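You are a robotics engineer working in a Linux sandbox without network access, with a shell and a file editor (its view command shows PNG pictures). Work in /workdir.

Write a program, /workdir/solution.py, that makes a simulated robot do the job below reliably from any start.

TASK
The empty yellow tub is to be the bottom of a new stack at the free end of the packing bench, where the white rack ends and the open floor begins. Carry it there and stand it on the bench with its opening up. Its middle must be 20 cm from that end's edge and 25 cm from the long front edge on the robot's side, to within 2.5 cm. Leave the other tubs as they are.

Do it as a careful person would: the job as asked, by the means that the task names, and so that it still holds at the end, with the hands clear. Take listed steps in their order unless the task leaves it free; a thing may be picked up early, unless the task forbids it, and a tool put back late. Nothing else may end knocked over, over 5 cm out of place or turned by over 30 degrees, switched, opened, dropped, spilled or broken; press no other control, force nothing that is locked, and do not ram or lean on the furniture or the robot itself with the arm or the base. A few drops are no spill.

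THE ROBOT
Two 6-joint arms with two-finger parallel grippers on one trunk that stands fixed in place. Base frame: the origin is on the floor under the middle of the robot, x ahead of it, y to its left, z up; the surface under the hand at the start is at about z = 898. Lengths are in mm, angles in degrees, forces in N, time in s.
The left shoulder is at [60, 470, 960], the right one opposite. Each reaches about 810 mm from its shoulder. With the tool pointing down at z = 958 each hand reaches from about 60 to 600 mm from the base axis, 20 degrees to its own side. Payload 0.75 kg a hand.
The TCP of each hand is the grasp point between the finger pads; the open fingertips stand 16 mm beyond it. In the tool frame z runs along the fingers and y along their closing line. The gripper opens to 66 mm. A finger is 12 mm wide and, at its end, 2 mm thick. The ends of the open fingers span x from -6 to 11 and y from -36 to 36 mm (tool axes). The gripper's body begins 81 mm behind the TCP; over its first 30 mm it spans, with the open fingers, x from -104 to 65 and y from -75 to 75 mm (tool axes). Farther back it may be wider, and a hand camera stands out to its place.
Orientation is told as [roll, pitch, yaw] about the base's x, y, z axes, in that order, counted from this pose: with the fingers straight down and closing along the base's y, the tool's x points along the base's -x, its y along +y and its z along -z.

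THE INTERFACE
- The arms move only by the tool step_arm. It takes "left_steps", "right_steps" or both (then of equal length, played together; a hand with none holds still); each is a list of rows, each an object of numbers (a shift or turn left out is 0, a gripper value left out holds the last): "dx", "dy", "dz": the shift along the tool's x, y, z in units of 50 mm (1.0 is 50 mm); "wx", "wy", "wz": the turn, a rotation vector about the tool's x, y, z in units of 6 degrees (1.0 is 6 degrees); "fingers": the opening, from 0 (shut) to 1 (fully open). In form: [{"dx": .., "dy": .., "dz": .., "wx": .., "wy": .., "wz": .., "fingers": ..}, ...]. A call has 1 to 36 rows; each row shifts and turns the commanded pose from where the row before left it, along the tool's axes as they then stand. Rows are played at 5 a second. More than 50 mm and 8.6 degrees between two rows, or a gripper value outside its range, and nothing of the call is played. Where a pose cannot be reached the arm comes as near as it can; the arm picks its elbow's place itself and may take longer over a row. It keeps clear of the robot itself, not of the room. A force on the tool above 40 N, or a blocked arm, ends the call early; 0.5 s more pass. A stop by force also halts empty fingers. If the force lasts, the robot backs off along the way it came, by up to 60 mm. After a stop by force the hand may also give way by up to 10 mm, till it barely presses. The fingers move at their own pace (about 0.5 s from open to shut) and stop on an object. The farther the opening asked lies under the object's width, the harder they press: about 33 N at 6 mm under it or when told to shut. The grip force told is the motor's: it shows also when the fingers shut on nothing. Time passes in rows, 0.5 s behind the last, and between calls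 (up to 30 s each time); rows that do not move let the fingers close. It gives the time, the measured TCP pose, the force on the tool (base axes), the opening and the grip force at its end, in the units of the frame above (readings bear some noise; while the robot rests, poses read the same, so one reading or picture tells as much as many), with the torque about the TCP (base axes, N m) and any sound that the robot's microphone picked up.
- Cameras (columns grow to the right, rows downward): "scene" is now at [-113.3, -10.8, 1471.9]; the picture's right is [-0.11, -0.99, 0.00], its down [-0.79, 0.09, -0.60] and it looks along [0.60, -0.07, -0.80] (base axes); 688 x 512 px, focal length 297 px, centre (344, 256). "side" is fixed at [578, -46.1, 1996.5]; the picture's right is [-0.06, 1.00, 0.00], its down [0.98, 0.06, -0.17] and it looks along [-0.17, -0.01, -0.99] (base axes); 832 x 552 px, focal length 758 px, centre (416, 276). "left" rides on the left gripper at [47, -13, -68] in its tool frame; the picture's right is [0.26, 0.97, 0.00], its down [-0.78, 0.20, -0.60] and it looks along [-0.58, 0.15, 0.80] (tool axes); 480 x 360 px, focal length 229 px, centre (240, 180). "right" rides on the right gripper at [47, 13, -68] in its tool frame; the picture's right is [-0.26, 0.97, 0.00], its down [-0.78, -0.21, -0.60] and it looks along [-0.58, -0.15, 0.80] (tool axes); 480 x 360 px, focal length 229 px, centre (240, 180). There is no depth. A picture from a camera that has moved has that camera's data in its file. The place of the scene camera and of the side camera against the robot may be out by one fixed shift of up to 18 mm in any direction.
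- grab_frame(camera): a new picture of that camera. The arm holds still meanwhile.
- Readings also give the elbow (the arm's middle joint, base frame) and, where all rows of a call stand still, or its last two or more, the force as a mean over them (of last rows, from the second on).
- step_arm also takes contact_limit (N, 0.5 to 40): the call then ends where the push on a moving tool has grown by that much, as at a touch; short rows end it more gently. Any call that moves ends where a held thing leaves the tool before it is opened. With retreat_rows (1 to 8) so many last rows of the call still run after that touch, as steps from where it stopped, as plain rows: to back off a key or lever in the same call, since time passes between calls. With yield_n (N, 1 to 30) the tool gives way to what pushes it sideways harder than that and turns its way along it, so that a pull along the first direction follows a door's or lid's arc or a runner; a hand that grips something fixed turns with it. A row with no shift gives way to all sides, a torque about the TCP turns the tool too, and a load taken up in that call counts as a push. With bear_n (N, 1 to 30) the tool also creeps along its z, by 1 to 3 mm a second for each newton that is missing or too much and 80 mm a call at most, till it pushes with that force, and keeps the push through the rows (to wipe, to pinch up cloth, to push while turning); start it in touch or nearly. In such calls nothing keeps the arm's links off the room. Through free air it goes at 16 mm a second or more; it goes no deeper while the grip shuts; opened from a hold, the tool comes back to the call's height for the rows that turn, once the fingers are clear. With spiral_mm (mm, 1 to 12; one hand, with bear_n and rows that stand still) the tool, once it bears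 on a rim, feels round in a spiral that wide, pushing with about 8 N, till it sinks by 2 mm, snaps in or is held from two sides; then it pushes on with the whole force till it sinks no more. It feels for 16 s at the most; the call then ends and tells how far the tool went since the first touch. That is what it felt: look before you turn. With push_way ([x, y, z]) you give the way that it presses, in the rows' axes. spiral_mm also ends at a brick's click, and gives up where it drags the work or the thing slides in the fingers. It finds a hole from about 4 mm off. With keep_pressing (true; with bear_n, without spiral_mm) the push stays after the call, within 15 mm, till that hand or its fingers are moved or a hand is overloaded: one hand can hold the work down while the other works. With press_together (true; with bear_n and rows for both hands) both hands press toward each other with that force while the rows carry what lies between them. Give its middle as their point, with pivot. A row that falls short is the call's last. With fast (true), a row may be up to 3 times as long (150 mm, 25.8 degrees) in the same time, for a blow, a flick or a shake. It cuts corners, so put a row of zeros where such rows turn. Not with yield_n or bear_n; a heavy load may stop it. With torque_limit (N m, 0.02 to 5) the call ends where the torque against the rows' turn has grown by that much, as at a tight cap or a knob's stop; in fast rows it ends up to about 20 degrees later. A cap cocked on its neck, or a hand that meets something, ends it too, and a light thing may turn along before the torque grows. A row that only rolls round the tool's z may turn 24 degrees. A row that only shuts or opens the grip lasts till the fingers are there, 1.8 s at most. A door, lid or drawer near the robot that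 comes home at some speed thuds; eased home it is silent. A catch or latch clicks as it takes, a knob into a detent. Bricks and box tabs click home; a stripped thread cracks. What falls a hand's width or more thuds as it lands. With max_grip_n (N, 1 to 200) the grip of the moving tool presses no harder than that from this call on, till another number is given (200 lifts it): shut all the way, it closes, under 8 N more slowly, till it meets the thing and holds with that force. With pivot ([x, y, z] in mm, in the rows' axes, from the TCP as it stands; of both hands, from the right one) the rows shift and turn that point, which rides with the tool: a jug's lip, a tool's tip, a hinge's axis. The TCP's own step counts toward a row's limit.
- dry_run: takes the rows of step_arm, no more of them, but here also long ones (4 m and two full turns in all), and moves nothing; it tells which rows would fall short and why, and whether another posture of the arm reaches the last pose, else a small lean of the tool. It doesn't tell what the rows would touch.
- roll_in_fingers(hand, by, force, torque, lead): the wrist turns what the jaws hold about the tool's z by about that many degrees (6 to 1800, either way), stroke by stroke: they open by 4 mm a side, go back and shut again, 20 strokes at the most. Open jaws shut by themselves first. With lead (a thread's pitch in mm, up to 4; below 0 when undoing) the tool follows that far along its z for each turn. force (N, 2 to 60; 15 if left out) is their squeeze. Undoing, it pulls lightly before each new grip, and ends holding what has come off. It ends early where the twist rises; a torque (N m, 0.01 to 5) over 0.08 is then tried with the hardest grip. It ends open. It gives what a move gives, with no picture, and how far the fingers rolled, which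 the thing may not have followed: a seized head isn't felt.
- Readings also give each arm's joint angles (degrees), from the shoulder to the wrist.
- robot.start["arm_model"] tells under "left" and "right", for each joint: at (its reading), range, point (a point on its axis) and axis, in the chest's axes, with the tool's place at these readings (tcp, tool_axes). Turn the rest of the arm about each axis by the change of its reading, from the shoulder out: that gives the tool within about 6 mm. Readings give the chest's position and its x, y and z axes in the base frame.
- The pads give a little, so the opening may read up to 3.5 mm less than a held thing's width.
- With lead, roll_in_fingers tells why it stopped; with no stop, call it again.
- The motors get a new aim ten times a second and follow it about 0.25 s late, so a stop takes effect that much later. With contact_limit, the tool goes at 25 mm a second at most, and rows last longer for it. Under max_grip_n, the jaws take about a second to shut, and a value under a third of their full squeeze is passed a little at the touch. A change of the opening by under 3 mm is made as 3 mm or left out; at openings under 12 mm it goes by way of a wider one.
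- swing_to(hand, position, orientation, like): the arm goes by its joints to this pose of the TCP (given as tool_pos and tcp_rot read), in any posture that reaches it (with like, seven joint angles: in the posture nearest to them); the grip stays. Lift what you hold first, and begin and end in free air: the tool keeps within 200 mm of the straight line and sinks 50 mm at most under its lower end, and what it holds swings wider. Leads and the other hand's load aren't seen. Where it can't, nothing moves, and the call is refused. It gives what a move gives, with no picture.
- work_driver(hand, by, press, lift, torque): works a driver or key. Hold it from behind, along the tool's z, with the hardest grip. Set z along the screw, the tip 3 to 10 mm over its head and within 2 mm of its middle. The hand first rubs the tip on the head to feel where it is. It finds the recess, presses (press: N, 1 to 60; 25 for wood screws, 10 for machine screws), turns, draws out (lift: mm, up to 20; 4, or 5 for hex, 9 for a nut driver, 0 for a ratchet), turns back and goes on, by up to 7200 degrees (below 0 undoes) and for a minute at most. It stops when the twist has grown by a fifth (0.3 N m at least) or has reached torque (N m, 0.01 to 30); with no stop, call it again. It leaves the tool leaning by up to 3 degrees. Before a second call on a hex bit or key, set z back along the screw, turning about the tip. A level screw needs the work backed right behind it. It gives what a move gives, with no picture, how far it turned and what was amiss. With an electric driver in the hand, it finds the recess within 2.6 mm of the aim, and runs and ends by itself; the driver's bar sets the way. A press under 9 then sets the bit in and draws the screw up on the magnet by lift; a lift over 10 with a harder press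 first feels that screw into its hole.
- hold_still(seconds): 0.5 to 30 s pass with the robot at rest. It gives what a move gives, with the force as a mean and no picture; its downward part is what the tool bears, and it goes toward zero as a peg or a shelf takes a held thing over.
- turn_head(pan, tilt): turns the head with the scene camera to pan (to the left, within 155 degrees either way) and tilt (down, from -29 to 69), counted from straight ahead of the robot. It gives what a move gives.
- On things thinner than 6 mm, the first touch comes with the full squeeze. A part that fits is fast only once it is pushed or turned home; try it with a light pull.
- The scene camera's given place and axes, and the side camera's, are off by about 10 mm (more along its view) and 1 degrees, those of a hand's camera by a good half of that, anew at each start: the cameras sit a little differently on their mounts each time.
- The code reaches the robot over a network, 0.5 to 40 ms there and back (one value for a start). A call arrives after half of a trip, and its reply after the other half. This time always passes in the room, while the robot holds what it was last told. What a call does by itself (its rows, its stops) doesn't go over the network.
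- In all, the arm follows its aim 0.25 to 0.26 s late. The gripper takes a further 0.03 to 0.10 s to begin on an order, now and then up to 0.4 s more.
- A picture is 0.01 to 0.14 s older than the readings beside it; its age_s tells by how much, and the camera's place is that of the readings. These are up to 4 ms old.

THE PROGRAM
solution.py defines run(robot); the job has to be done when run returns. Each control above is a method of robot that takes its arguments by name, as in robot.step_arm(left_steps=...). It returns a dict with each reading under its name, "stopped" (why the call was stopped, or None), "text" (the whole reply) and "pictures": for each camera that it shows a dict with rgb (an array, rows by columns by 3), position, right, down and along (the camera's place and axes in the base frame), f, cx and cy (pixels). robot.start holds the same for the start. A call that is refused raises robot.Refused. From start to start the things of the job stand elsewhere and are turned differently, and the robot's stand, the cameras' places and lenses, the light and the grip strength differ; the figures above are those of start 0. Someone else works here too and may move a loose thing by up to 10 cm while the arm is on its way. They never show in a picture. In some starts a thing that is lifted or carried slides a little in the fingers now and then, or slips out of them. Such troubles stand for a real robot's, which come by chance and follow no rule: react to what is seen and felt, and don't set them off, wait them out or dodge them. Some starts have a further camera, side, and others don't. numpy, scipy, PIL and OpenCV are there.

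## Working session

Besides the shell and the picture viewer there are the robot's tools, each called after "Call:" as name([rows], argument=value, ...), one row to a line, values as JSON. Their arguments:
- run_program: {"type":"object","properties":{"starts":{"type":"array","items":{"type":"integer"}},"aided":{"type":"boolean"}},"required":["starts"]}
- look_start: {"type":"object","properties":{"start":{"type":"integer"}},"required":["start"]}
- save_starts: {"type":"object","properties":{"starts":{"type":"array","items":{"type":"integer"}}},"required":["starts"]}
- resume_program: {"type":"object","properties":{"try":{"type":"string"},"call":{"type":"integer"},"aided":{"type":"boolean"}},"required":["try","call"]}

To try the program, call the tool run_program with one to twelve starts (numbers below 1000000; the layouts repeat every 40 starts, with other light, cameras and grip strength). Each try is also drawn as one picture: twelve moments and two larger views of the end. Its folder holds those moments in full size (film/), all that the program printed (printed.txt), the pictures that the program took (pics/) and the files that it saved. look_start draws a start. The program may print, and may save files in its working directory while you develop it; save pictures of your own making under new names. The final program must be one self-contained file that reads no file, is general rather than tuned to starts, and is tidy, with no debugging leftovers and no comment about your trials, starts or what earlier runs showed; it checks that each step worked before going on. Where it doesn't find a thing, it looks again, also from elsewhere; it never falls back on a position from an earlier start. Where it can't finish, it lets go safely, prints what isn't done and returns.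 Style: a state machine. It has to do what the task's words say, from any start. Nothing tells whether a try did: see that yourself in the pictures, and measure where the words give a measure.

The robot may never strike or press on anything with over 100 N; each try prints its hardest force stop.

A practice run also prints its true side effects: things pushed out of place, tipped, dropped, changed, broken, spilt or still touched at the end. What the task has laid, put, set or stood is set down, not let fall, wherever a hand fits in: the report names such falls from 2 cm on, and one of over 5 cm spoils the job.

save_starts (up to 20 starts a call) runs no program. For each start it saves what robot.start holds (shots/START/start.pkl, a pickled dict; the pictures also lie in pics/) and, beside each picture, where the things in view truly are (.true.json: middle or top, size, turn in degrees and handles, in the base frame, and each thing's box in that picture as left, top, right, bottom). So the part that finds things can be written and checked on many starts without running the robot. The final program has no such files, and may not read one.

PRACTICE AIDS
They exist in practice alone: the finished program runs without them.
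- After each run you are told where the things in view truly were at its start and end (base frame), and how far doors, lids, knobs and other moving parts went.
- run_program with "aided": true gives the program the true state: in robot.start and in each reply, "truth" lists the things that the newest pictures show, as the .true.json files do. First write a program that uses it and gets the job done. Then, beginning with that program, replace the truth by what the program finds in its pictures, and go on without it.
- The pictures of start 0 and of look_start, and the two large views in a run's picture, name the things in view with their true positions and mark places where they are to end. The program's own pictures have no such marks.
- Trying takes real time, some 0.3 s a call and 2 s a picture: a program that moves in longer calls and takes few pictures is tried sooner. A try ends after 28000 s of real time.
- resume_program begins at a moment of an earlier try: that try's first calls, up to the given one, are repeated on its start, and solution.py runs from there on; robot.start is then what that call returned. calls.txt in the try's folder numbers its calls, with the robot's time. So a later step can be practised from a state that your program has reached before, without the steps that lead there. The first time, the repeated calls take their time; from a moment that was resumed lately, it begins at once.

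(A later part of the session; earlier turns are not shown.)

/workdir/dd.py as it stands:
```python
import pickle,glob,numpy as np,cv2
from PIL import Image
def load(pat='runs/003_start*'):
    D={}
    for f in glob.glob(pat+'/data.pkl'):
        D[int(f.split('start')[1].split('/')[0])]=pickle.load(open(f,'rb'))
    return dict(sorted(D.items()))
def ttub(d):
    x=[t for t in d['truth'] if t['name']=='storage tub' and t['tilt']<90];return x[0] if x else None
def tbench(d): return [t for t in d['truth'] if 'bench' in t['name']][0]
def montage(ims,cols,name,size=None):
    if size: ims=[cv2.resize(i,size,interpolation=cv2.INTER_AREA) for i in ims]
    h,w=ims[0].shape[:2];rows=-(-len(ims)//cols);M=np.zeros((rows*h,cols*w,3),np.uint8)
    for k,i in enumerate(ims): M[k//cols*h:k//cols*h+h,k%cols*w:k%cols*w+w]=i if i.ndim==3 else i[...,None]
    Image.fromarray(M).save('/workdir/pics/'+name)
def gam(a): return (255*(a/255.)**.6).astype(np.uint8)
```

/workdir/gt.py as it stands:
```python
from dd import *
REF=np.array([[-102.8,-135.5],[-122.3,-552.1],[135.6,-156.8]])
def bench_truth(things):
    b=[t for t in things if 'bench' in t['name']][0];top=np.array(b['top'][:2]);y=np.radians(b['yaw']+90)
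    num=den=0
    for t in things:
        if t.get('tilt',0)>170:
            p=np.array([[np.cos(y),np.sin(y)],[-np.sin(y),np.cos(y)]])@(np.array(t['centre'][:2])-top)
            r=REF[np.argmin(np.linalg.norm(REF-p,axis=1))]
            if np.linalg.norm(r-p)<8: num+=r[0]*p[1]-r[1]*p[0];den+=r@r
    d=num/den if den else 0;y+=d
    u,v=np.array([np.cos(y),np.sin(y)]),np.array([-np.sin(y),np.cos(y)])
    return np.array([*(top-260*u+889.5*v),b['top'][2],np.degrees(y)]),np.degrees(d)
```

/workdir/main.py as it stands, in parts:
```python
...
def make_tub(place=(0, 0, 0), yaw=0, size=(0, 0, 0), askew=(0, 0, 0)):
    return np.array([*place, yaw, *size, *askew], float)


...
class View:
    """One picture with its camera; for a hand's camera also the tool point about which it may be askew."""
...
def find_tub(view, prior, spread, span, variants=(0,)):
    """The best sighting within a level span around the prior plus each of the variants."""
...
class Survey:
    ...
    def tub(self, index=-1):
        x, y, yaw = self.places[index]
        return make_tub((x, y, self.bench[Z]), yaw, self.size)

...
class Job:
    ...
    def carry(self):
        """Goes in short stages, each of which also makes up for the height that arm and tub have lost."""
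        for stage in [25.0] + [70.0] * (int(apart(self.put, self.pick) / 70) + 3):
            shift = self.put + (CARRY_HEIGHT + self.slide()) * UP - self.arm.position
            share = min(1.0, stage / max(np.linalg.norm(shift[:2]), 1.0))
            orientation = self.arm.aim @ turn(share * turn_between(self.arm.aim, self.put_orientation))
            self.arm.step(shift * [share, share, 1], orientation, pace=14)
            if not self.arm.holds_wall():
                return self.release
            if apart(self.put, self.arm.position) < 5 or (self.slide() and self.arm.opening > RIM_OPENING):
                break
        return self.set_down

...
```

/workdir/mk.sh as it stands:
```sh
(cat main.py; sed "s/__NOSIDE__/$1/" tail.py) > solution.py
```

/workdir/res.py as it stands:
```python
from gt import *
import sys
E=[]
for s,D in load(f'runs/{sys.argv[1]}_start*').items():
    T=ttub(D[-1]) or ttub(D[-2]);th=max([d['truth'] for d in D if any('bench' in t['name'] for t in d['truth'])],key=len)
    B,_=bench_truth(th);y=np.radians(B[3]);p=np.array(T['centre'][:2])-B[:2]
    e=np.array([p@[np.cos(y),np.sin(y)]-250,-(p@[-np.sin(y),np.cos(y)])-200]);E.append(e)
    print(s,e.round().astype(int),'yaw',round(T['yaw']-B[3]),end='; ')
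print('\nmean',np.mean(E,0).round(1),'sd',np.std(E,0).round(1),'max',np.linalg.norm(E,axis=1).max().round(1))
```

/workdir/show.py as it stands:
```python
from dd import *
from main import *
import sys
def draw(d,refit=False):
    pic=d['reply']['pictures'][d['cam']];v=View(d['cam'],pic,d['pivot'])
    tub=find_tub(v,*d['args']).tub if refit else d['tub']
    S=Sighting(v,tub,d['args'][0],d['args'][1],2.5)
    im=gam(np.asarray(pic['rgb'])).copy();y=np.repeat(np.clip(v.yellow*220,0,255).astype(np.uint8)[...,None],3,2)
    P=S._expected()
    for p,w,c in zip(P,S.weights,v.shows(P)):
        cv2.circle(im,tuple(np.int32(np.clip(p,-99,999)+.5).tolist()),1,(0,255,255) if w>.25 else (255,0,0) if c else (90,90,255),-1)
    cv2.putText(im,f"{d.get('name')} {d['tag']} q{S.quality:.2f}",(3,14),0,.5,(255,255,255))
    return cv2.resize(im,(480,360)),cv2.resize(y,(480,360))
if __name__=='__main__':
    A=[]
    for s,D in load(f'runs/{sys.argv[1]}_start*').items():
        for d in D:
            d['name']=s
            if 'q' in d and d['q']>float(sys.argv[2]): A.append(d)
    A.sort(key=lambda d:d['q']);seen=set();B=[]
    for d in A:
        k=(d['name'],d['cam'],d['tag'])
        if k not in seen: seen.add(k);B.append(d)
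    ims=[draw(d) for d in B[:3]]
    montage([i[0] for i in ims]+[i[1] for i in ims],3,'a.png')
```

Call:
run_program(starts=[42,45,46,47,50,53,55,56,58,15,16,11], aided=true)

```text
start 42: the program ran to its end; ended at 56 s after 43 calls; force stops 0; side effects: none; picture: runs/009_start42/film.png
truly, at the start (base frame, mm): storage tub middle [485.0, -271.0, 968.0], turned 1.0 degrees; packing bench top [517.0, -656.0, 898.0], turned -89.0 degrees
truly, at the end (base frame, mm): storage tub middle [499.0, 30.0, 968.0], turned 0.0 degrees; packing bench top [517.0, -656.0, 898.0], turned -89.0 degrees; storage tub middle [415.0, -793.0, 968.0], turned -96.0 degrees

start 45: the program ran to its end; ended at 124 s after 94 calls; force stops 0; side effects: none; picture: runs/009_start45/film.png
truly, at the start (base frame, mm): storage tub middle [498.0, -286.0, 976.0], turned -3.0 degrees; packing bench top [513.0, -573.0, 910.0], turned -93.0 degrees; storage tub middle [403.0, -704.0, 976.0], turned -100.0 degrees; storage tub middle [641.0, -737.0, 976.0], turned 83.0 degrees; storage tub middle [364.0, -1119.0, 976.0], turned 86.0 degrees
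truly, at the end (base frame, mm): storage tub middle [535.0, 121.0, 976.0], turned -2.0 degrees; packing bench top [513.0, -573.0, 910.0], turned -93.0 degrees; storage tub middle [403.0, -704.0, 976.0], turned -100.0 degrees

start 46: the program ran to its end; ended at 100 s after 77 calls; force stops 0; side effects: none; picture: runs/009_start46/film.png
truly, at the start (base frame, mm): storage tub middle [472.0, -410.0, 964.0], turned -7.0 degrees; packing bench top [490.0, -627.0, 894.0], turned -97.0 degrees
truly, at the end (base frame, mm): storage tub middle [561.0, 59.0, 964.0], turned -6.0 degrees; packing bench top [490.0, -627.0, 894.0], turned -97.0 degrees; storage tub middle [372.0, -760.0, 964.0], turned -103.0 degrees

start 47: the program ran to its end; ended at 92 s after 70 calls; force stops 0; side effects: none; picture: runs/009_start47/film.png
truly, at the start (base frame, mm): storage tub middle [513.0, -140.0, 978.0], turned 7.0 degrees; packing bench top [620.0, -548.0, 909.0], turned -83.0 degrees
truly, at the end (base frame, mm): storage tub middle [526.0, 132.0, 978.0], turned 6.0 degrees; packing bench top [620.0, -548.0, 909.0], turned -83.0 degrees; storage tub middle [533.0, -696.0, 979.0], turned -90.0 degrees

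start 50: the program ran to its end; ended at 89 s after 67 calls; force stops 0; side effects: none; picture: runs/009_start50/film.png
truly, at the start (base frame, mm): storage tub middle [570.0, -379.0, 975.0], turned 4.0 degrees; packing bench top [606.0, -555.0, 906.0], turned -86.0 degrees; storage tub middle [513.0, -698.0, 975.0], turned -93.0 degrees; storage tub middle [523.0, -1114.0, 975.0], turned 93.0 degrees
truly, at the end (base frame, mm): storage tub middle [548.0, 135.0, 975.0], turned 5.0 degrees; packing bench top [606.0, -555.0, 906.0], turned -86.0 degrees; storage tub middle [513.0, -698.0, 975.0], turned -93.0 degrees

start 53: the program ran to its end; ended at 78 s after 62 calls; force stops 0; side effects: none; picture: runs/009_start53/film.png
truly, at the start (base frame, mm): storage tub middle [434.0, -311.0, 961.0], turned -6.0 degrees; packing bench top [475.0, -666.0, 894.0], turned -96.0 degrees
truly, at the end (base frame, mm): storage tub middle [531.0, 20.0, 961.0], turned -3.0 degrees; packing bench top [475.0, -666.0, 894.0], turned -96.0 degrees; storage tub middle [359.0, -792.0, 961.0], turned -102.0 degrees

start 55: the program ran to its end; ended at 86 s after 65 calls; force stops 0; side effects: none; picture: runs/009_start55/film.png
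truly, at the start (base frame, mm): storage tub middle [523.0, -106.0, 971.0], turned 5.0 degrees; packing bench top [627.0, -502.0, 903.0], turned -85.0 degrees; storage tub middle [537.0, -648.0, 971.0], turned -91.0 degrees; storage tub middle [558.0, -1064.0, 971.0], turned 94.0 degrees
truly, at the end (base frame, mm): storage tub middle [549.0, 182.0, 971.0], turned 4.0 degrees; packing bench top [627.0, -502.0, 903.0], turned -85.0 degrees; storage tub middle [537.0, -648.0, 971.0], turned -91.0 degrees

start 56: the program ran to its end; ended at 100 s after 77 calls; force stops 0; side effects: none; picture: runs/009_start56/film.png
truly, at the start (base frame, mm): storage tub middle [474.0, -199.0, 967.0], turned -4.0 degrees; packing bench top [497.0, -578.0, 900.0], turned -94.0 degrees; storage tub middle [385.0, -707.0, 967.0], turned -101.0 degrees; storage tub middle [621.0, -744.0, 967.0], turned 82.0 degrees; storage tub middle [338.0, -1121.0, 967.0], turned 85.0 degrees
truly, at the end (base frame, mm): storage tub middle [528.0, 111.0, 967.0], turned -5.0 degrees; packing bench top [497.0, -578.0, 900.0], turned -94.0 degrees; storage tub middle [385.0, -707.0, 967.0], turned -101.0 degrees

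start 58: the program ran to its end; ended at 91 s after 69 calls; force stops 0; side effects: none; picture: runs/009_start58/film.png
truly, at the start (base frame, mm): storage tub middle [574.0, -348.0, 972.0], turned -4.0 degrees; packing bench top [486.0, -638.0, 906.0], turned -94.0 degrees
truly, at the end (base frame, mm): storage tub middle [515.0, 55.0, 972.0], turned -4.0 degrees; packing bench top [486.0, -638.0, 906.0], turned -94.0 degrees; storage tub middle [375.0, -768.0, 972.0], turned -100.0 degrees

start 15: the program ran to its end; ended at 60 s after 45 calls; force stops 0; side effects: none; picture: runs/009_start15/film.png
truly, at the start (base frame, mm): storage tub middle [523.0, -106.0, 971.0], turned 5.0 degrees; packing bench top [627.0, -502.0, 903.0], turned -85.0 degrees; storage tub middle [537.0, -648.0, 971.0], turned -91.0 degrees; storage tub middle [558.0, -1064.0, 971.0], turned 94.0 degrees
truly, at the end (base frame, mm): storage tub middle [550.0, 185.0, 971.0], turned 4.0 degrees; packing bench top [627.0, -502.0, 903.0], turned -85.0 degrees; storage tub middle [537.0, -648.0, 971.0], turned -91.0 degrees

start 16: the program ran to its end; ended at 92 s after 69 calls; force stops 0; side effects: none; picture: runs/009_start16/film.png
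truly, at the start (base frame, mm): storage tub middle [474.0, -199.0, 967.0], turned -4.0 degrees; packing bench top [496.0, -578.0, 900.0], turned -94.0 degrees
truly, at the end (base frame, mm): storage tub middle [528.0, 119.0, 967.0], turned -3.0 degrees; packing bench top [496.0, -578.0, 900.0], turned -94.0 degrees; storage tub middle [384.0, -707.0, 967.0], turned -101.0 degrees

start 11: the program ran to its end; ended at 83 s after 66 calls; force stops 0; side effects: none; picture: runs/009_start11/film.png
truly, at the start (base frame, mm): storage tub middle [512.0, -233.0, 971.0], turned -2.0 degrees; packing bench top [513.0, -621.0, 905.0], turned -92.0 degrees; storage tub middle [407.0, -754.0, 971.0], turned -98.0 degrees; storage tub middle [645.0, -782.0, 971.0], turned 84.0 degrees; storage tub middle [377.0, -1170.0, 971.0], turned 87.0 degrees
truly, at the end (base frame, mm): storage tub middle [516.0, 73.0, 971.0], turned -3.0 degrees; packing bench top [513.0, -621.0, 905.0], turned -92.0 degrees; storage tub middle [407.0, -754.0, 971.0], turned -98.0 degrees
```

```bash
cd /workdir && python3 res.py 009; python3 lg.py 009 | grep -v END
```

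```text
11 [-4 -4] yaw -2; 15 [ 0 -2] yaw -2; 16 [-4 -8] yaw 1; 42 [-1  3] yaw -1; 45 [-3 -5] yaw 1; 46 [0 0] yaw 1; 47 [-4  3] yaw -1; 50 [ 1 -3] yaw 1; 53 [1 1] yaw 2; 55 [-2  1] yaw -2; 56 [-7  0] yaw -1; 58 [-2 -4] yaw -1; 
mean [-2.1 -1.4] sd [2.1 3.4] max 9.0
== 009_start11
decide [253.8 512.1]
   (right, 20.0, [-19 257 0], 559) qsc97 89 90 91 sc97 sc89 ^ sc98 str[0 0] pinch[0 0 0] op2.6 h14-33 tilt5 op4.3 dz0 rel[0 0] F34
decide [229.6 255.1]
   (left, 15.0, [23 54 -0], 550) q91 75 88 sc98 sc91 ^ CHECK sc89 sc96 str[0 0] pinch[-3  1 -1] op3.2 h17-29 tilt3 op3.2 dz1 rel[0 0] F27
decide [249.8 203.2]
== 009_start15
decide [194.9 488.7]
   (right, 20.0, [-4 104 -0], 561) qsc95 87 01 sc96 F20
decide [186.9 401.3]
   (left, 24.0, [46 206 -1], 562) q93 87 90 sc93 sc88 ^ CHECK sc86 sc95 str[0 0] pinch[ 1 -6  0] op3.6 h8-34 tilt3 op3.6 dz0 rel[0 0] F30
decide [250.6 204.5]
== 009_start16
decide [216.3 526.1]
   (right, 24.0, [47 198 -0], 558) qsc98 97 88 91 sc98 sc91 ^ sc96 str[0 0] pinch[ 1 -4 -1] op3.0 h19-34 tilt6 op6.1 dz0 rel[0 1] F30
decide [248.1 313.7]
   (left, 24.0, [10 113 -1], 557) q95 88 89 sc93 sc89 ^ CHECK sc88 sc97 str[0 0] pinch[ 0 -2  1] op2.3 h6-23 tilt4 op2.7 dz0 rel[-2  2] F29
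decide [249.7 198.9]
== 009_start42
decide [196.0 553.6]
   (right, 24.0, [54 354 0], 557) qsc97 94 90 92 sc97 sc94 ^ CHECK sc91 ^ CHECK sc91 sc96 str[0 0] pinch[-1  4  0] op4.4 h31-40 tilt2 op4.2 dz0 rel[0 0] F29
decide [249.2 201.2]
== 009_start45
decide [237.2 612.6]
   (right, 20.0, [0 307 0], 562) qsc95 74 81 82 sc94 sc89 ^ sc94 str[0 0] pinch[0 3 0] op2.6 h24-38 tilt3 op2.6 dz0 rel[-4 -5] F32
decide [268.0 352.3]
   (right, 20.0, [-41 49 -0], 560) q79 78 81 sc91 sc85 ^ sc95 str[0 0] pinch[ 0 -4 -1] op2.2 h36-36 tilt0 op2.2 dz2 rel[ 0 -1] F31
decide [223.3 306.7]
   (left, 20.0, [31 105 -0], 556) q79 71 78 sc95 sc87 ^ CHECK sc89 sc96 str[0 0] pinch[ 0 -2  0] op4.2 h14-37 tilt2 op4.2 dz1 rel[0 0] F30
decide [252.1 196.7]
== 009_start46
decide [220.9 676.9]
   (right, 20.0, [38 427 0], 555) qsc95 90 04 sc97 F28
decide [152.5 733.8]
   (right, 20.0, [114 482 0], 556) q88 81 86 sc98 sc94 ^ sc97 str[0 0] pinch[-2 -5  0] op3.8 h32-40 tilt3 op3.8 dz1 rel[0 0] F28
decide [211.3 250.0]
   (left, 24.0, [45 44 0], 561) q92 84 89 sc95 sc90 ^ CHECK sc90 sc98 str[0 0] pinch[ 0 -4  0] op2.9 h32-33 tilt2 op2.9 dz0 rel[0 0] F29
decide [252.4 203.1]
== 009_start47
decide [201.6 468.3]
   (right, 15.0, [-42 140 1], 565) qsc90 93 91 90 sc90 sc83 ^ sc96 str[0 0] pinch[-2  8  0] op3.6 h36-41 tilt4 op3.1 dz3 rel[ 0 -1] F31
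decide [168.6 326.4]
   (left, 15.0, [63 137 1], 552) q88 84 81 sc96 sc91 ^ CHECK sc88 sc94 str[0 0] pinch[1 1 1] op2.8 h14-27 tilt4 op5.6 dz1 rel[0 0] F33
decide [245.9 201.0]
== 009_start50
decide [238.4 714.4]
   (right, 28.0, [-63 393 -0], 553) qsc97 91 82 82 sc97 sc97 ^ sc96 str[0 0] pinch[ 1 -2  0] op3.8 h28-52 tilt3 op3.5 dz0 rel[ 0 -1] F30
decide [200.1 317.4]
   (left, 20.0, [43 120 1], 553) q95 86 88 sc95 sc91 ^ CHECK sc90 sc97 str[0 0] pinch[ 3 -5  2] op2.9 h10-35 tilt3 op2.9 dz0 rel[0 0] F30
decide [251.3 201.6]
== 009_start53
decide [183.6 540.6]
   (right, 28.0, [103 331 -0], 556) qsc98 95 04 sc98 F16
decide [269.2 491.2]
   (right, 28.0, [12 292 -0], 555) q96 54 59 sc98 sc91 ^ CHECK sc81 ^ CHECK sc85 ^ sc97 str[0 0] pinch[-2  3  0] op2.5 h17-41 tilt3 op2.3 dz1 rel[-3 -5] F33
decide [247.8 206.9]
== 009_start55
decide [192.9 484.5]
   (right, 28.0, [-6 124 -0], 554) qsc98 92 90 92 sc98 sc92 ^ sc98 str[0 0] pinch[0 4 0] op4.1 h29-36 tilt2 op3.7 dz0 rel[ 0 -1] F29
decide [199.8 359.9]
   (left, 20.0, [34 164 -0], 552) q95 82 82 sc93 sc92 ^ CHECK sc90 sc98 str[0 0] pinch[ 2 -2  1] op3.1 h9-31 tilt4 op3.1 dz0 rel[0 0] F28
decide [245.8 201.6]
== 009_start56
decide [218.5 517.8]
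   (right, 24.0, [21 227 1], 558) qsc94 93 81 86 sc94 sc86 ^ sc98 str[0 0] pinch[ 1 -1 -1] op2.7 h28-36 tilt4 op2.7 dz0 rel[-2 -3] F30
decide [195.4 355.6]
   (left, 20.0, [65 152 -1], 554) q95 89 89 sc94 sc92 ^ CHECK sc87 ^ CHECK sc88 sc97 str[0 0] pinch[2 2 1] op2.4 h9-36 tilt4 op2.7 dz0 rel[0 0] F31
decide [251.2 202.5]
== 009_start58
decide [335.8 602.0]
   (right, 20.0, [-88 377 -1], 565) qsc96 92 85 85 sc95 sc90 ^ sc93 str[0 0] pinch[ 2  5 -1] op2.6 h24-45 tilt4 op2.9 dz0 rel[0 1] F35
decide [216.4 227.5]
   (left, 15.0, [35 25 0], 561) q90 85 84 sc93 sc88 ^ CHECK sc89 sc96 str[0 0] pinch[ -2 -11   0] op2.9 h34-35 tilt1 op2.9 dz1 rel[0 0] F28
decide [250.9 199.3]
```

```bash
cd /workdir && sed -i 's/for stage in \[25.0\] + \[70.0\]/for stage in [10.0, 15.0, 30.0] + [70.0]/' main.py && sh mk.sh False && python3 show.py 009 0.2
```

```text
(no output)
```

View /workdir/pics/a.png

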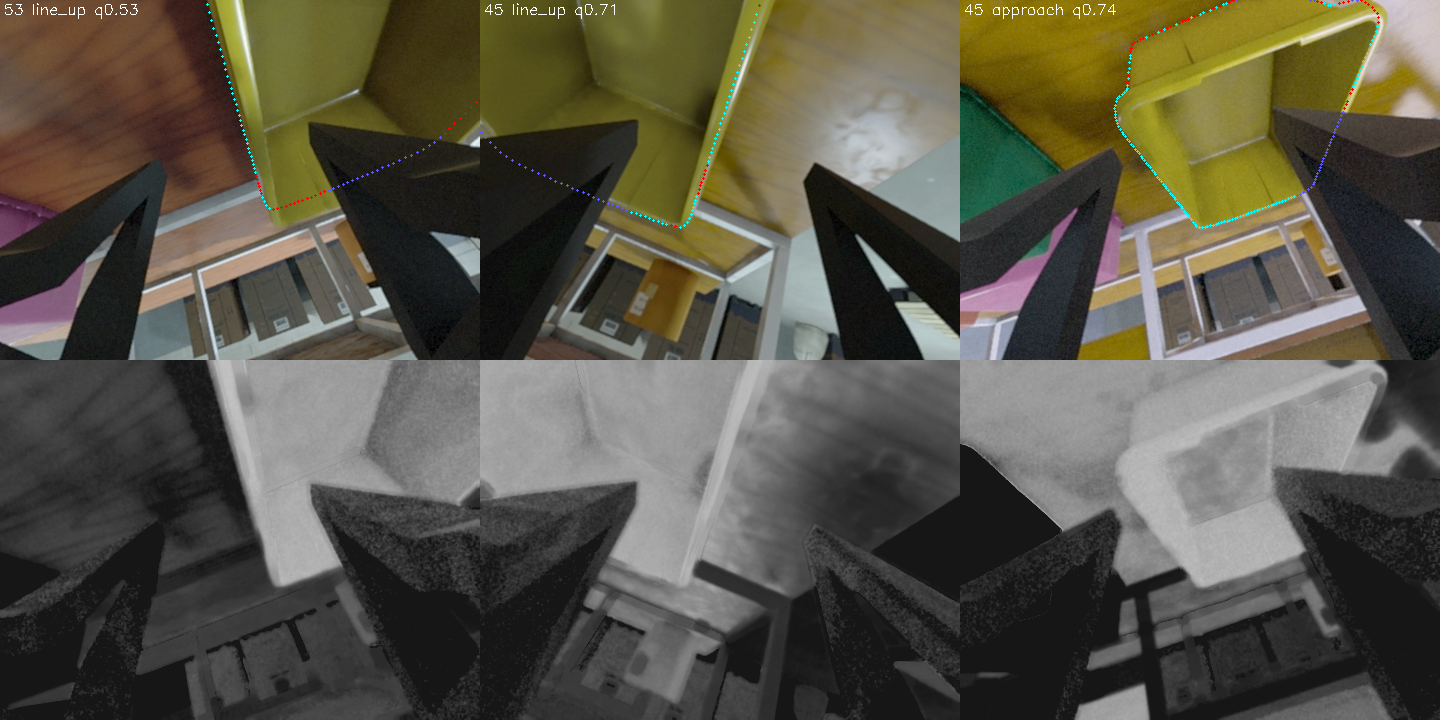

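```bash
cd /workdir && cat > t13.py <<'EOF'
from dd import *
from main import *
np.set_printoptions(suppress=True,linewidth=200)
for s,D in load('runs/009_start[45][35]').items():
  for d in D:
    if d['tag']=='line_up' and d['cam']!='scene' and d['q']>.2:
        v=View(d['cam'],d['reply']['pictures'][d['cam']],d['pivot']);prior=d['args'][0]
        S=find_tub(v,prior,d['args'][1],16,[make_tub(askew=(0,a,0)) for a in (-5,-2.5,0,2.5,5)])
        print(s,round(d['q'],2),d['tub'][[0,1,2,7,8,9]].round(1),round(S.quality,2),S.tub[[0,1,2,7,8,9]].round(1),prior[[0,1,2,7,8,9]].round(1))
EOF
python3 t13.py;  awk '/decide \[269/,/^lift/' runs/009_start53/log.txt | cut -c1-110
```

```text
45 0.81 [ 494.1 -284.8  903.1   -2.2    1.5    1.2] 0.81 [ 494.1 -284.8  903.1   -2.2    1.5    1.2] [ 493.4 -286.   902.5   -2.3    1.1    0.5]
45 0.82 [ 494.2 -284.7  903.2   -2.2    1.5    1.2] 0.82 [ 494.2 -284.7  903.2   -2.2    1.5    1.3] [ 493.4 -286.   902.5   -2.3    1.1    0.5]
45 0.78 [538.6 -29.6 903.3  -3.5   1.1   1.3] 0.79 [538.6 -29.7 903.3  -3.5   1.1   1.3] [537.6 -32.8 902.3  -3.3   0.4   0.9]
45 0.81 [538.6 -30.  903.3  -3.5   1.1   1. ] 0.81 [538.6 -30.  903.2  -3.5   1.1   1. ] [537.6 -32.8 902.3  -3.3   0.4   0.9]
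45 0.71 [496.8  12.2 912.8  -1.7   1.8   1.9] 0.71 [496.8  12.2 912.8  -1.7   1.8   1.8] [497.   18.1 912.6  -1.9   2.    2.1]
45 0.78 [496.5  12.9 912.3  -1.8   1.6   2. ] 0.78 [496.5  12.9 912.3  -1.7   1.6   2. ] [497.   18.1 912.6  -1.9   2.    2.1]
53 0.54 [ 516.2 -270.8  885.6   -5.    -4.5    0.1] 0.54 [ 516.1 -270.9  885.7   -5.1   -4.5    0.1] [ 515.4 -279.5  885.3   -4.6   -4.    -1.8]
53 0.59 [ 516.3 -272.   885.6   -5.    -4.    -0.1] 0.6 [ 516.3 -272.   885.6   -5.    -4.    -0.1] [ 515.4 -279.5  885.3   -4.6   -4.    -1.8]
55 0.9 [ 507.4 -103.7  901.9   -2.1   -0.6    1.1] 0.9 [ 507.4 -103.8  901.9   -2.1   -0.6    1.1] [ 506.8 -105.3  900.9   -2.    -1.5    0.9]
55 0.92 [ 507.5 -103.7  901.9   -2.    -0.6    0.8] 0.92 [ 507.5 -103.7  902.    -2.    -0.6    0.8] [ 506.8 -105.3  900.9   -2.    -1.5    0.9]
55 0.82 [509.3  15.8 899.7   0.8   0.9   0.6] 0.82 [509.3  15.8 899.7   0.8   0.9   0.6] [508.6  16.1 899.    0.7   0.3   1.6]
55 0.82 [509.4  15.6 899.8   0.7   0.9   0.6] 0.82 [509.4  15.6 899.8   0.7   0.9   0.6] [508.6  16.1 899.    0.7   0.3   1.6]
decide [269.2 491.2]
approach 
  r 23.6 [294 -322 1152] F5 op 65.9 [523 -271 961 -5 0]  
  fit right [515 -279 885 -6 329 215 136] [-4.6 -4.0 -1.8] q0.96 m1.78 [523 -271 961 -5 0]
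line_up ('right', 28.0, '[12 292 -0]', 555)
  r 26.1 [454 -386 1058] F15 op 65.9 [523 -271 961 -5 0]  
  r 27.0 [457 -387 1064] F15 op 65.9 [523 -271 961 -5 0]  
  fit right [516 -271 886 -6 329 215 136] [-5.0 -4.5 0.1] q0.54 m1.02 [523 -271 961 -5 0]
  r 28.1 [457 -380 1066] F14 op 65.9 [523 -271 961 -5 0]  
  fit right [516 -272 886 -6 329 215 136] [-5.0 -4.0 -0.1] q0.59 m1.06 [523 -271 961 -5 0]
  fit scene [494 -288 904 -6 330 215 136] [0.0 0.0 0.0] q0.98 m1.88 [523 -271 961 -5 0]
straddle 
  r 29.5 [457 -380 1066] F10 op 46.0 [523 -271 961 -5 0]  
  r 32.0 [501 -368 998] F5 op 46.0 [523 -271 961 -5 0]  
  r 33.1 [498 -367 991] F9 op 46.0 [523 -271 961 -5 0]  
pinch 
  r 34.2 [498 -367 991] F2 op 2.5 [521 -268 962 -4 1]  
  r 35.2 [496 -366 990] F11 op 2.5 [521 -268 961 -5 0]  
  fit scene [493 -285 904 -5 330 215 136] [-0.0 0.0 -0.0] q0.91 m1.73 [521 -268 961 -5 0]
lift 
```

Call:
run_program(starts=[40,41,43,44,48,49,51,52,54,57,59,18], aided=true)

```text
start 40: the program ran to its end; ended at 94 s after 77 calls; force stops 0; side effects: none; picture: runs/010_start40/film.png
truly, at the start (base frame, mm): storage tub middle [488.0, -253.0, 965.0], turned 2.0 degrees; packing bench top [555.0, -528.0, 898.0], turned -88.0 degrees; storage tub middle [457.0, -667.0, 965.0], turned -95.0 degrees; storage tub middle [452.0, -1084.0, 965.0], turned 91.0 degrees; storage tub middle [696.0, -680.0, 965.0], turned 88.0 degrees
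truly, at the end (base frame, mm): storage tub middle [519.0, 163.0, 965.0], turned 1.0 degrees; packing bench top [555.0, -528.0, 898.0], turned -88.0 degrees; storage tub middle [457.0, -667.0, 965.0], turned -95.0 degrees

start 41: the program ran to its end; ended at 71 s after 61 calls; force stops 0; side effects: none; picture: runs/010_start41/film.png
truly, at the start (base frame, mm): storage tub middle [487.0, -329.0, 974.0], turned -4.0 degrees; packing bench top [515.0, -745.0, 908.0], turned -94.0 degrees
truly, at the end (base frame, mm): storage tub middle [550.0, -55.0, 974.0], turned -4.0 degrees; packing bench top [515.0, -745.0, 908.0], turned -94.0 degrees; storage tub middle [402.0, -873.0, 974.0], turned -101.0 degrees

start 43: the program ran to its end; ended at 89 s after 72 calls; force stops 0; side effects: none; picture: runs/010_start43/film.png
truly, at the start (base frame, mm): storage tub middle [527.0, -220.0, 966.0], turned -5.0 degrees; packing bench top [536.0, -603.0, 897.0], turned -95.0 degrees; storage tub middle [421.0, -730.0, 966.0], turned -102.0 degrees; storage tub middle [657.0, -772.0, 966.0], turned 81.0 degrees; storage tub middle [365.0, -1143.0, 966.0], turned 84.0 degrees
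truly, at the end (base frame, mm): storage tub middle [588.0, 76.0, 966.0], turned -6.0 degrees; packing bench top [536.0, -603.0, 897.0], turned -95.0 degrees; storage tub middle [421.0, -730.0, 966.0], turned -102.0 degrees

start 44: the program ran to its end; ended at 109 s after 89 calls; force stops 0; side effects: none; picture: runs/010_start44/film.png
truly, at the start (base frame, mm): storage tub middle [529.0, -389.0, 961.0], turned 0.0 degrees; packing bench top [563.0, -615.0, 895.0], turned -90.0 degrees
truly, at the end (base frame, mm): storage tub middle [546.0, 80.0, 961.0], turned -1.0 degrees; packing bench top [563.0, -615.0, 895.0], turned -90.0 degrees; storage tub middle [461.0, -754.0, 961.0], turned -97.0 degrees

start 48: the program ran to its end; ended at 109 s after 89 calls; force stops 0; side effects: none; picture: runs/010_start48/film.png
truly, at the start (base frame, mm): storage tub middle [494.0, -369.0, 960.0], turned 1.0 degrees; packing bench top [563.0, -574.0, 892.0], turned -89.0 degrees; storage tub middle [462.0, -712.0, 960.0], turned -96.0 degrees; storage tub middle [450.0, -1128.0, 960.0], turned 90.0 degrees
truly, at the end (base frame, mm): storage tub middle [539.0, 115.0, 960.0], turned 0.0 degrees; packing bench top [563.0, -574.0, 892.0], turned -89.0 degrees; storage tub middle [462.0, -712.0, 960.0], turned -96.0 degrees

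start 49: the program ran to its end; ended at 118 s after 93 calls; force stops 0; side effects: none; picture: runs/010_start49/film.png
truly, at the start (base frame, mm): storage tub middle [493.0, -314.0, 975.0], turned -5.0 degrees; packing bench top [513.0, -645.0, 909.0], turned -95.0 degrees
truly, at the end (base frame, mm): storage tub middle [558.0, 43.0, 975.0], turned -5.0 degrees; packing bench top [513.0, -645.0, 909.0], turned -95.0 degrees; storage tub middle [400.0, -773.0, 975.0], turned -101.0 degrees

start 51: the program ran to its end; ended at 127 s after 101 calls; force stops 0; side effects: none; picture: runs/010_start51/film.png
truly, at the start (base frame, mm): storage tub middle [512.0, -233.0, 971.0], turned -2.0 degrees; packing bench top [513.0, -621.0, 905.0], turned -92.0 degrees; storage tub middle [407.0, -754.0, 971.0], turned -98.0 degrees; storage tub middle [645.0, -782.0, 971.0], turned 84.0 degrees; storage tub middle [377.0, -1170.0, 971.0], turned 87.0 degrees
truly, at the end (base frame, mm): storage tub middle [515.0, 74.0, 971.0], turned -3.0 degrees; packing bench top [513.0, -621.0, 905.0], turned -92.0 degrees; storage tub middle [407.0, -754.0, 971.0], turned -98.0 degrees

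start 52: the program ran to its end; ended at 97 s after 77 calls; force stops 0; side effects: none; picture: runs/010_start52/film.png
truly, at the start (base frame, mm): storage tub middle [544.0, -171.0, 956.0], turned 3.0 degrees; packing bench top [561.0, -538.0, 890.0], turned -87.0 degrees; storage tub middle [466.0, -681.0, 956.0], turned -93.0 degrees; storage tub middle [706.0, -687.0, 956.0], turned 89.0 degrees; storage tub middle [474.0, -1098.0, 956.0], turned 92.0 degrees
truly, at the end (base frame, mm): storage tub middle [502.0, 154.0, 956.0], turned 2.0 degrees; packing bench top [561.0, -538.0, 890.0], turned -87.0 degrees; storage tub middle [466.0, -681.0, 956.0], turned -93.0 degrees

start 54: the program ran to its end; ended at 105 s after 82 calls; force stops 0; side effects: none; picture: runs/010_start54/film.png
truly, at the start (base frame, mm): storage tub middle [585.0, -147.0, 975.0], turned -4.0 degrees; packing bench top [548.0, -531.0, 908.0], turned -94.0 degrees
truly, at the end (base frame, mm): storage tub middle [585.0, 155.0, 975.0], turned -5.0 degrees; packing bench top [548.0, -531.0, 908.0], turned -94.0 degrees; storage tub middle [436.0, -661.0, 975.0], turned -101.0 degrees

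start 57: the program ran to its end; ended at 101 s after 82 calls; force stops 0; side effects: none; picture: runs/010_start57/film.png
truly, at the start (base frame, mm): storage tub middle [609.0, -298.0, 973.0], turned -1.0 degrees; packing bench top [594.0, -570.0, 904.0], turned -91.0 degrees; storage tub middle [489.0, -705.0, 973.0], turned -98.0 degrees; storage tub middle [465.0, -1121.0, 973.0], turned 88.0 degrees
truly, at the end (base frame, mm): storage tub middle [589.0, 120.0, 973.0], turned -2.0 degrees; packing bench top [594.0, -570.0, 904.0], turned -91.0 degrees; storage tub middle [489.0, -705.0, 973.0], turned -98.0 degrees

start 59: the program ran to its end; ended at 89 s after 72 calls; force stops 0; side effects: none; picture: runs/010_start59/film.png
truly, at the start (base frame, mm): storage tub middle [480.0, -226.0, 978.0], turned 6.0 degrees; packing bench top [584.0, -570.0, 909.0], turned -84.0 degrees; storage tub middle [496.0, -716.0, 978.0], turned -91.0 degrees; storage tub middle [736.0, -712.0, 978.0], turned 92.0 degrees
truly, at the end (base frame, mm): storage tub middle [497.0, 116.0, 978.0], turned 6.0 degrees; packing bench top [584.0, -570.0, 909.0], turned -84.0 degrees; storage tub middle [496.0, -716.0, 978.0], turned -91.0 degrees

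start 18: the program ran to its end; ended at 65 s after 51 calls; force stops 0; side effects: none; picture: runs/010_start18/film.png
truly, at the start (base frame, mm): storage tub middle [574.0, -348.0, 972.0], turned -4.0 degrees; packing bench top [486.0, -638.0, 906.0], turned -94.0 degrees; storage tub middle [375.0, -768.0, 972.0], turned -100.0 degrees; storage tub middle [612.0, -803.0, 972.0], turned 82.0 degrees; storage tub middle [331.0, -1182.0, 972.0], turned 85.0 degrees
truly, at the end (base frame, mm): storage tub middle [514.0, 54.0, 972.0], turned -3.0 degrees; packing bench top [486.0, -638.0, 906.0], turned -94.0 degrees; storage tub middle [375.0, -768.0, 972.0], turned -100.0 degrees
```

```bash
cd /workdir && python3 res.py 010; python3 lg.py 010 | grep -v 'END None' | sed 's/ s[ci][0-9]*//g; s/str\[0 0\]//' | tr '\n' ' ' | sed 's/== /\n/g; s/  */ /g'
```

```text
18 [-3 -3] yaw 0; 40 [-2 -2] yaw -1; 41 [-6 -1] yaw 0; 43 [3 9] yaw -1; 44 [-4 -6] yaw -1; 48 [-2  0] yaw -1; 49 [1 0] yaw -1; 51 [-5 -5] yaw -2; 52 [-5 -5] yaw -2; 54 [4 3] yaw -1; 57 [-5  0] yaw -1; 59 [-4 -2] yaw 0; 
mean [-2.3 -1.1] sd [3.3 3.7] max 9.0

010_start18 decide [334.3 598.2] (right, 32.0, [-57 403 0], 562) qsc97 68 10 F18 decide [328.1 530.8] (right, 32.0, [-55 335 0], 563) q75 73 74 ^ CHECK pinch[-1 -1 1] op4.3 h24-37 tilt3 op4.0 dz0 rel[-1 -2] F35 decide [248.2 198.3] 
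010_start40 decide [204.2 620.3] (right, 24.0, [12 270 -1], 556) qsc90 87 91 91 ^ pinch[0 1 0] op3.4 h28-37 tilt3 op3.0 dz0 rel[-1 0] F30 decide [227.0 345.6] (left, 20.0, [18 146 2], 552) q91 87 86 ^ CHECK pinch[ 1 -3 0] op3.8 h17-32 tilt4 op3.8 dz0 rel[0 0] F26 decide [247.2 197.5] 
010_start41 decide [205.0 483.6] (right, 24.0, [66 280 -0], 555) qsc97 96 01 F15 decide [243.8 534.6] (right, 24.0, [30 333 0], 554) q96 92 92 ^ CHECK ^ CHECK pinch[2 5 0] op2.8 h27-38 tilt2 op2.6 dz0 rel[1 0] F30 decide [246.8 202.0] 
010_start43 decide [216.9 502.9] (right, 20.0, [-17 205 -0], 555) qsc93 78 91 83 ^ pinch[0 6 0] op5.2 h29-37 tilt2 op4.9 dz1 rel[0 0] F29 decide [179.0 303.6] (left, 28.0, [81 96 0], 562) q94 86 87 ^ CHECK pinch[ 1 -9 0] op3.8 h8-35 tilt5 op6.4 dz1 rel[1 0] F27 decide [246.8 204.8] 
010_start44 decide [232.8 675.4] (right, 24.0, [-9 402 0], 561) qsc98 92 17 F32 decide [246.5 752.7] (right, 28.0, [-23 482 -0], 554) q92 81 85 ^ !IndexError('list index out of range') F32 decide [221.2 263.4] (left, 20.0, [29 64 -0], 553) q91 87 88 ^ CHECK pinch[ 0 -9 0] op3.1 h18-32 tilt3 op3.1 dz0 rel[0 0] F31 decide [246.9 197.8] 
010_start48 decide [195.7 681.1] (right, 24.0, [25 383 -0], 561) qsc97 93 89 90 ^ pinch[ 1 -2 -1] op2.6 h24-39 tilt4 op2.6 dz0 rel[0 0] F33 decide [227.3 303.8] (left, 20.0, [21 104 1], 560) q93 52 50 F23 decide [205.5 247.2] (left, 10.0, [44 48 1], 558) q93 87 88 ^ CHECK pinch[-1 -1 0] op2.2 h33-34 tilt2 op2.2 dz0 rel[0 0] F27 decide [248.7 202.1] 
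010_start49 decide [212.3 558.2] (right, 20.0, [33 301 -0], 561) qsc97 90 77 91 ^ pinch[ 0 -4 0] op5.7 h31-36 tilt2 op5.4 dz2 rel[ 0 -1] F33 decide [218.6 255.5] (left, 24.0, [35 53 -1], 561) q86 83 84 ^ CHECK pinch[ 1 -2 1] op3.8 h26-34 tilt4 op3.5 dz8 rel[-3 -2] F29 decide [242.7 206.2] (left, 24.0, [8 6 0], 558) q87 86 88 ^ CHECK pinch[ 1 -3 0] op3.8 h37-37 tilt1 op3.8 dz3 rel[0 1] F26 decide [249.3 199.2] 
010_start51 decide [252.3 507.5] (right, 24.0, [4 244 -0], 560) qsc97 88 90 88 ^ pinch[ 0 -3 0] op4.3 h27-39 tilt2 op4.2 dz0 rel[0 0] F31 decide [253.1 264.5] (left, 20.0, [-2 65 1], 560) q88 13 F26 decide [247.1 328.9] (left, 32.0, [6 129 1], 558) q90 85 89 ^ CHECK ^ CHECK ^ pinch[ 0 -11 1] op4.3 h15-41 tilt5 op4.0 dz1 rel[-5 5] F30 decide [248.1 196.8] 
010_start52 decide [270.6 530.8] (right, 15.0, [-31 151 0], 563) qsc98 92 80 84 ^ pinch[0 3 0] op2.7 h31-35 tilt2 op3.1 dz0 rel[0 0] F31 decide [245.7 372.7] (left, 20.0, [-7 173 -2], 564) q94 82 83 ^ CHECK pinch[2 1 1] op2.7 h15-36 tilt4 op2.7 dz1 rel[0 0] F33 decide [246.2 197.1] 
010_start54 decide [272.6 504.8] (right, 24.0, [-78 164 -0], 559) qsc97 90 05 F23 decide [218.6 467.1] (right, 24.0, [-8 111 -0], 560) q90 91 91 ^ pinch[ 2 3 -1] op4.5 h34-37 tilt1 op4.3 dz2 rel[ 0 -1] F30 decide [204.9 358.9] (left, 28.0, [60 154 0], 562) q95 90 90 ^ CHECK ^ CHECK pinch[-1 -5 0] op5.3 h15-29 tilt5 op5.1 dz0 rel[0 0] F28 decide [250.9 201.0] 
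010_start57 decide [276.3 623.3] (right, 28.0, [-91 306 0], 553) qsc98 89 01 F20 decide [236.0 536.8] (right, 28.0, [-52 226 -0], 559) q89 87 88 ^ pinch[0 4 0] op3.6 h31-38 tilt2 op3.4 dz0 rel[-2 -2] F30 decide [179.4 312.7] (left, 28.0, [73 111 0], 552) q94 86 85 ^ CHECK pinch[ 1 -10 -1] op4.6 h23-34 tilt4 op4.6 dz0 rel[0 0] F28 decide [246.5 199.4] 
010_start59 decide [192.7 538.9] (right, 28.0, [8 245 -0], 553) qsc96 93 81 90 ^ pinch[ 0 0 -1] op2.7 h25-39 tilt2 op2.7 dz0 rel[-4 -6] F32 decide [221.6 299.2] (left, 15.0, [18 102 4], 549) q93 83 85 ^ CHECK pinch[ 4 -2 2] op2.7 h24-37 tilt2 op2.7 dz2 rel[0 1] F28 decide [245.8 199.2] 
```

```bash
cd /workdir && awk '/decide \[246.5/,/^carry/' runs/010_start44/log.txt | cut -c1-110; awk '/decide \[218.6/,/decide \[242/' runs/010_start49/log.txt | awk '/^straddle/,/^clear/' | cut -c1-110; ls runs/010_start44/film
```

```text
decide [246.5 752.7]
approach 
  r 23.0 [335 -525 1135] F15 op 66.0 [543 -465 961 0 0]  
  fit right [531 -476 891 0 321 214 132] [2.2 -3.0 0.3] q0.92 m1.73 [543 -465 961 0 0]
line_up ('right', 28.0, '[-23 482 -0]', 554)
  r 25.5 [479 -584 1066] F17 op 66.0 [543 -465 961 0 0]  
  r 26.4 [486 -587 1066] F18 op 66.0 [543 -465 961 0 0]  
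  fit right [531 -467 891 0 321 214 132] [1.9 -2.8 -1.2] q0.81 m1.50 [543 -465 961 0 0]
  r 27.4 [487 -583 1064] F14 op 66.0 [543 -465 961 0 0]  
  fit right [531 -467 891 0 321 214 132] [1.9 -2.7 -1.1] q0.85 m1.54 [543 -465 961 0 0]
  fit scene [535 -472 898 1 321 214 133] [0.0 0.0 -0.0] q0.98 m1.88 [543 -465 961 0 0]
straddle 
  r 28.7 [487 -582 1064] F13 op 46.1 [543 -465 961 0 0]  
  r 31.0 [521 -562 1005] F8 op 45.9   
  r 32.1 [524 -562 998] F11 op 45.7   
pinch 
  r 33.5 [524 -562 996] F7 op 4.6 [543 -471 963 0 1]  
  fit scene [535 -478 898 1 321 214 133] [0.0 0.0 0.0] q0.94 m1.83 [543 -471 963 0 1]
lift 
  r 35.3 [520 -562 1012] F14 op 4.6 [539 -469 979 0 2]  
  r 36.6 [524 -564 1033] F16 op 4.6 [543 -470 1000 1 2]  
carry 
straddle 
  l 61.6 [480 99 1088] F11 op 45.9 [524 -11 975 -5 0]  
  l 64.2 [513 81 1018] F6 op 45.9 [524 -11 975 -5 0]  
  l 65.1 [513 81 1013] F8 op 45.9 [524 -11 975 -5 0]  
pinch 
  l 66.2 [514 82 1012] F4 op 3.8 [525 -13 978 -4 1]  
  fit scene [513 3 904 -3 326 222 134] [0.0 0.0 -0.0] q0.91 m1.74 [525 -13 978 -4 1]
lift 
  l 68.1 [512 84 1038] F27 op 3.8 [522 -11 1002 -5 1]  
  l 69.2 [514 82 1048] F19 op 3.8 [525 -13 1012 -5 1]  
carry 
  l 70.1 [520 89 1045] F8 op 3.8 [530 -6 1009 -5 1]  
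  l 71.2 [528 102 1038] F16 op 3.8 [537 7 1001 -5 1]  
  l 72.6 [545 128 1036] F16 op 3.5 [553 32 1001 -5 3]  
  l 73.7 [547 136 1042] F11 op 3.5 [554 40 1008 -5 4]  
set_down 
  l 75.2 [548 136 1025] F29 op 3.5 [555 40 991 -5 4]  
  l 76.3 [547 136 1020] F27 op 3.5 [555 40 986 -5 4]  
  l 77.5 [547 136 1017] F27 op 3.5 [555 40 984 -5 3]  
  l 78.6 [547 136 1016] F24 op 3.5 [555 40 983 -5 3]  
check_place 
  fit scene [549 57 904 -4 326 222 134] [-0.0 -0.0 -0.0] q0.83 m1.63 [555 40 983 -5 3]
release 
  l 79.8 [547 136 1016] F18 op 45.9 [552 38 975 -5 0]  
withdraw 
  l 82.2 [500 165 1113] F8 op 45.9 [552 38 975 -5 0]  
clear_view 
00_0s.png
01_8s.png
02_20s.png
03_28s.png
04_33s.png
05_49s.png
06_62s.png
07_74s.png
08_81s.png
09_88s.png
10_103s.png
11_109s.png
```

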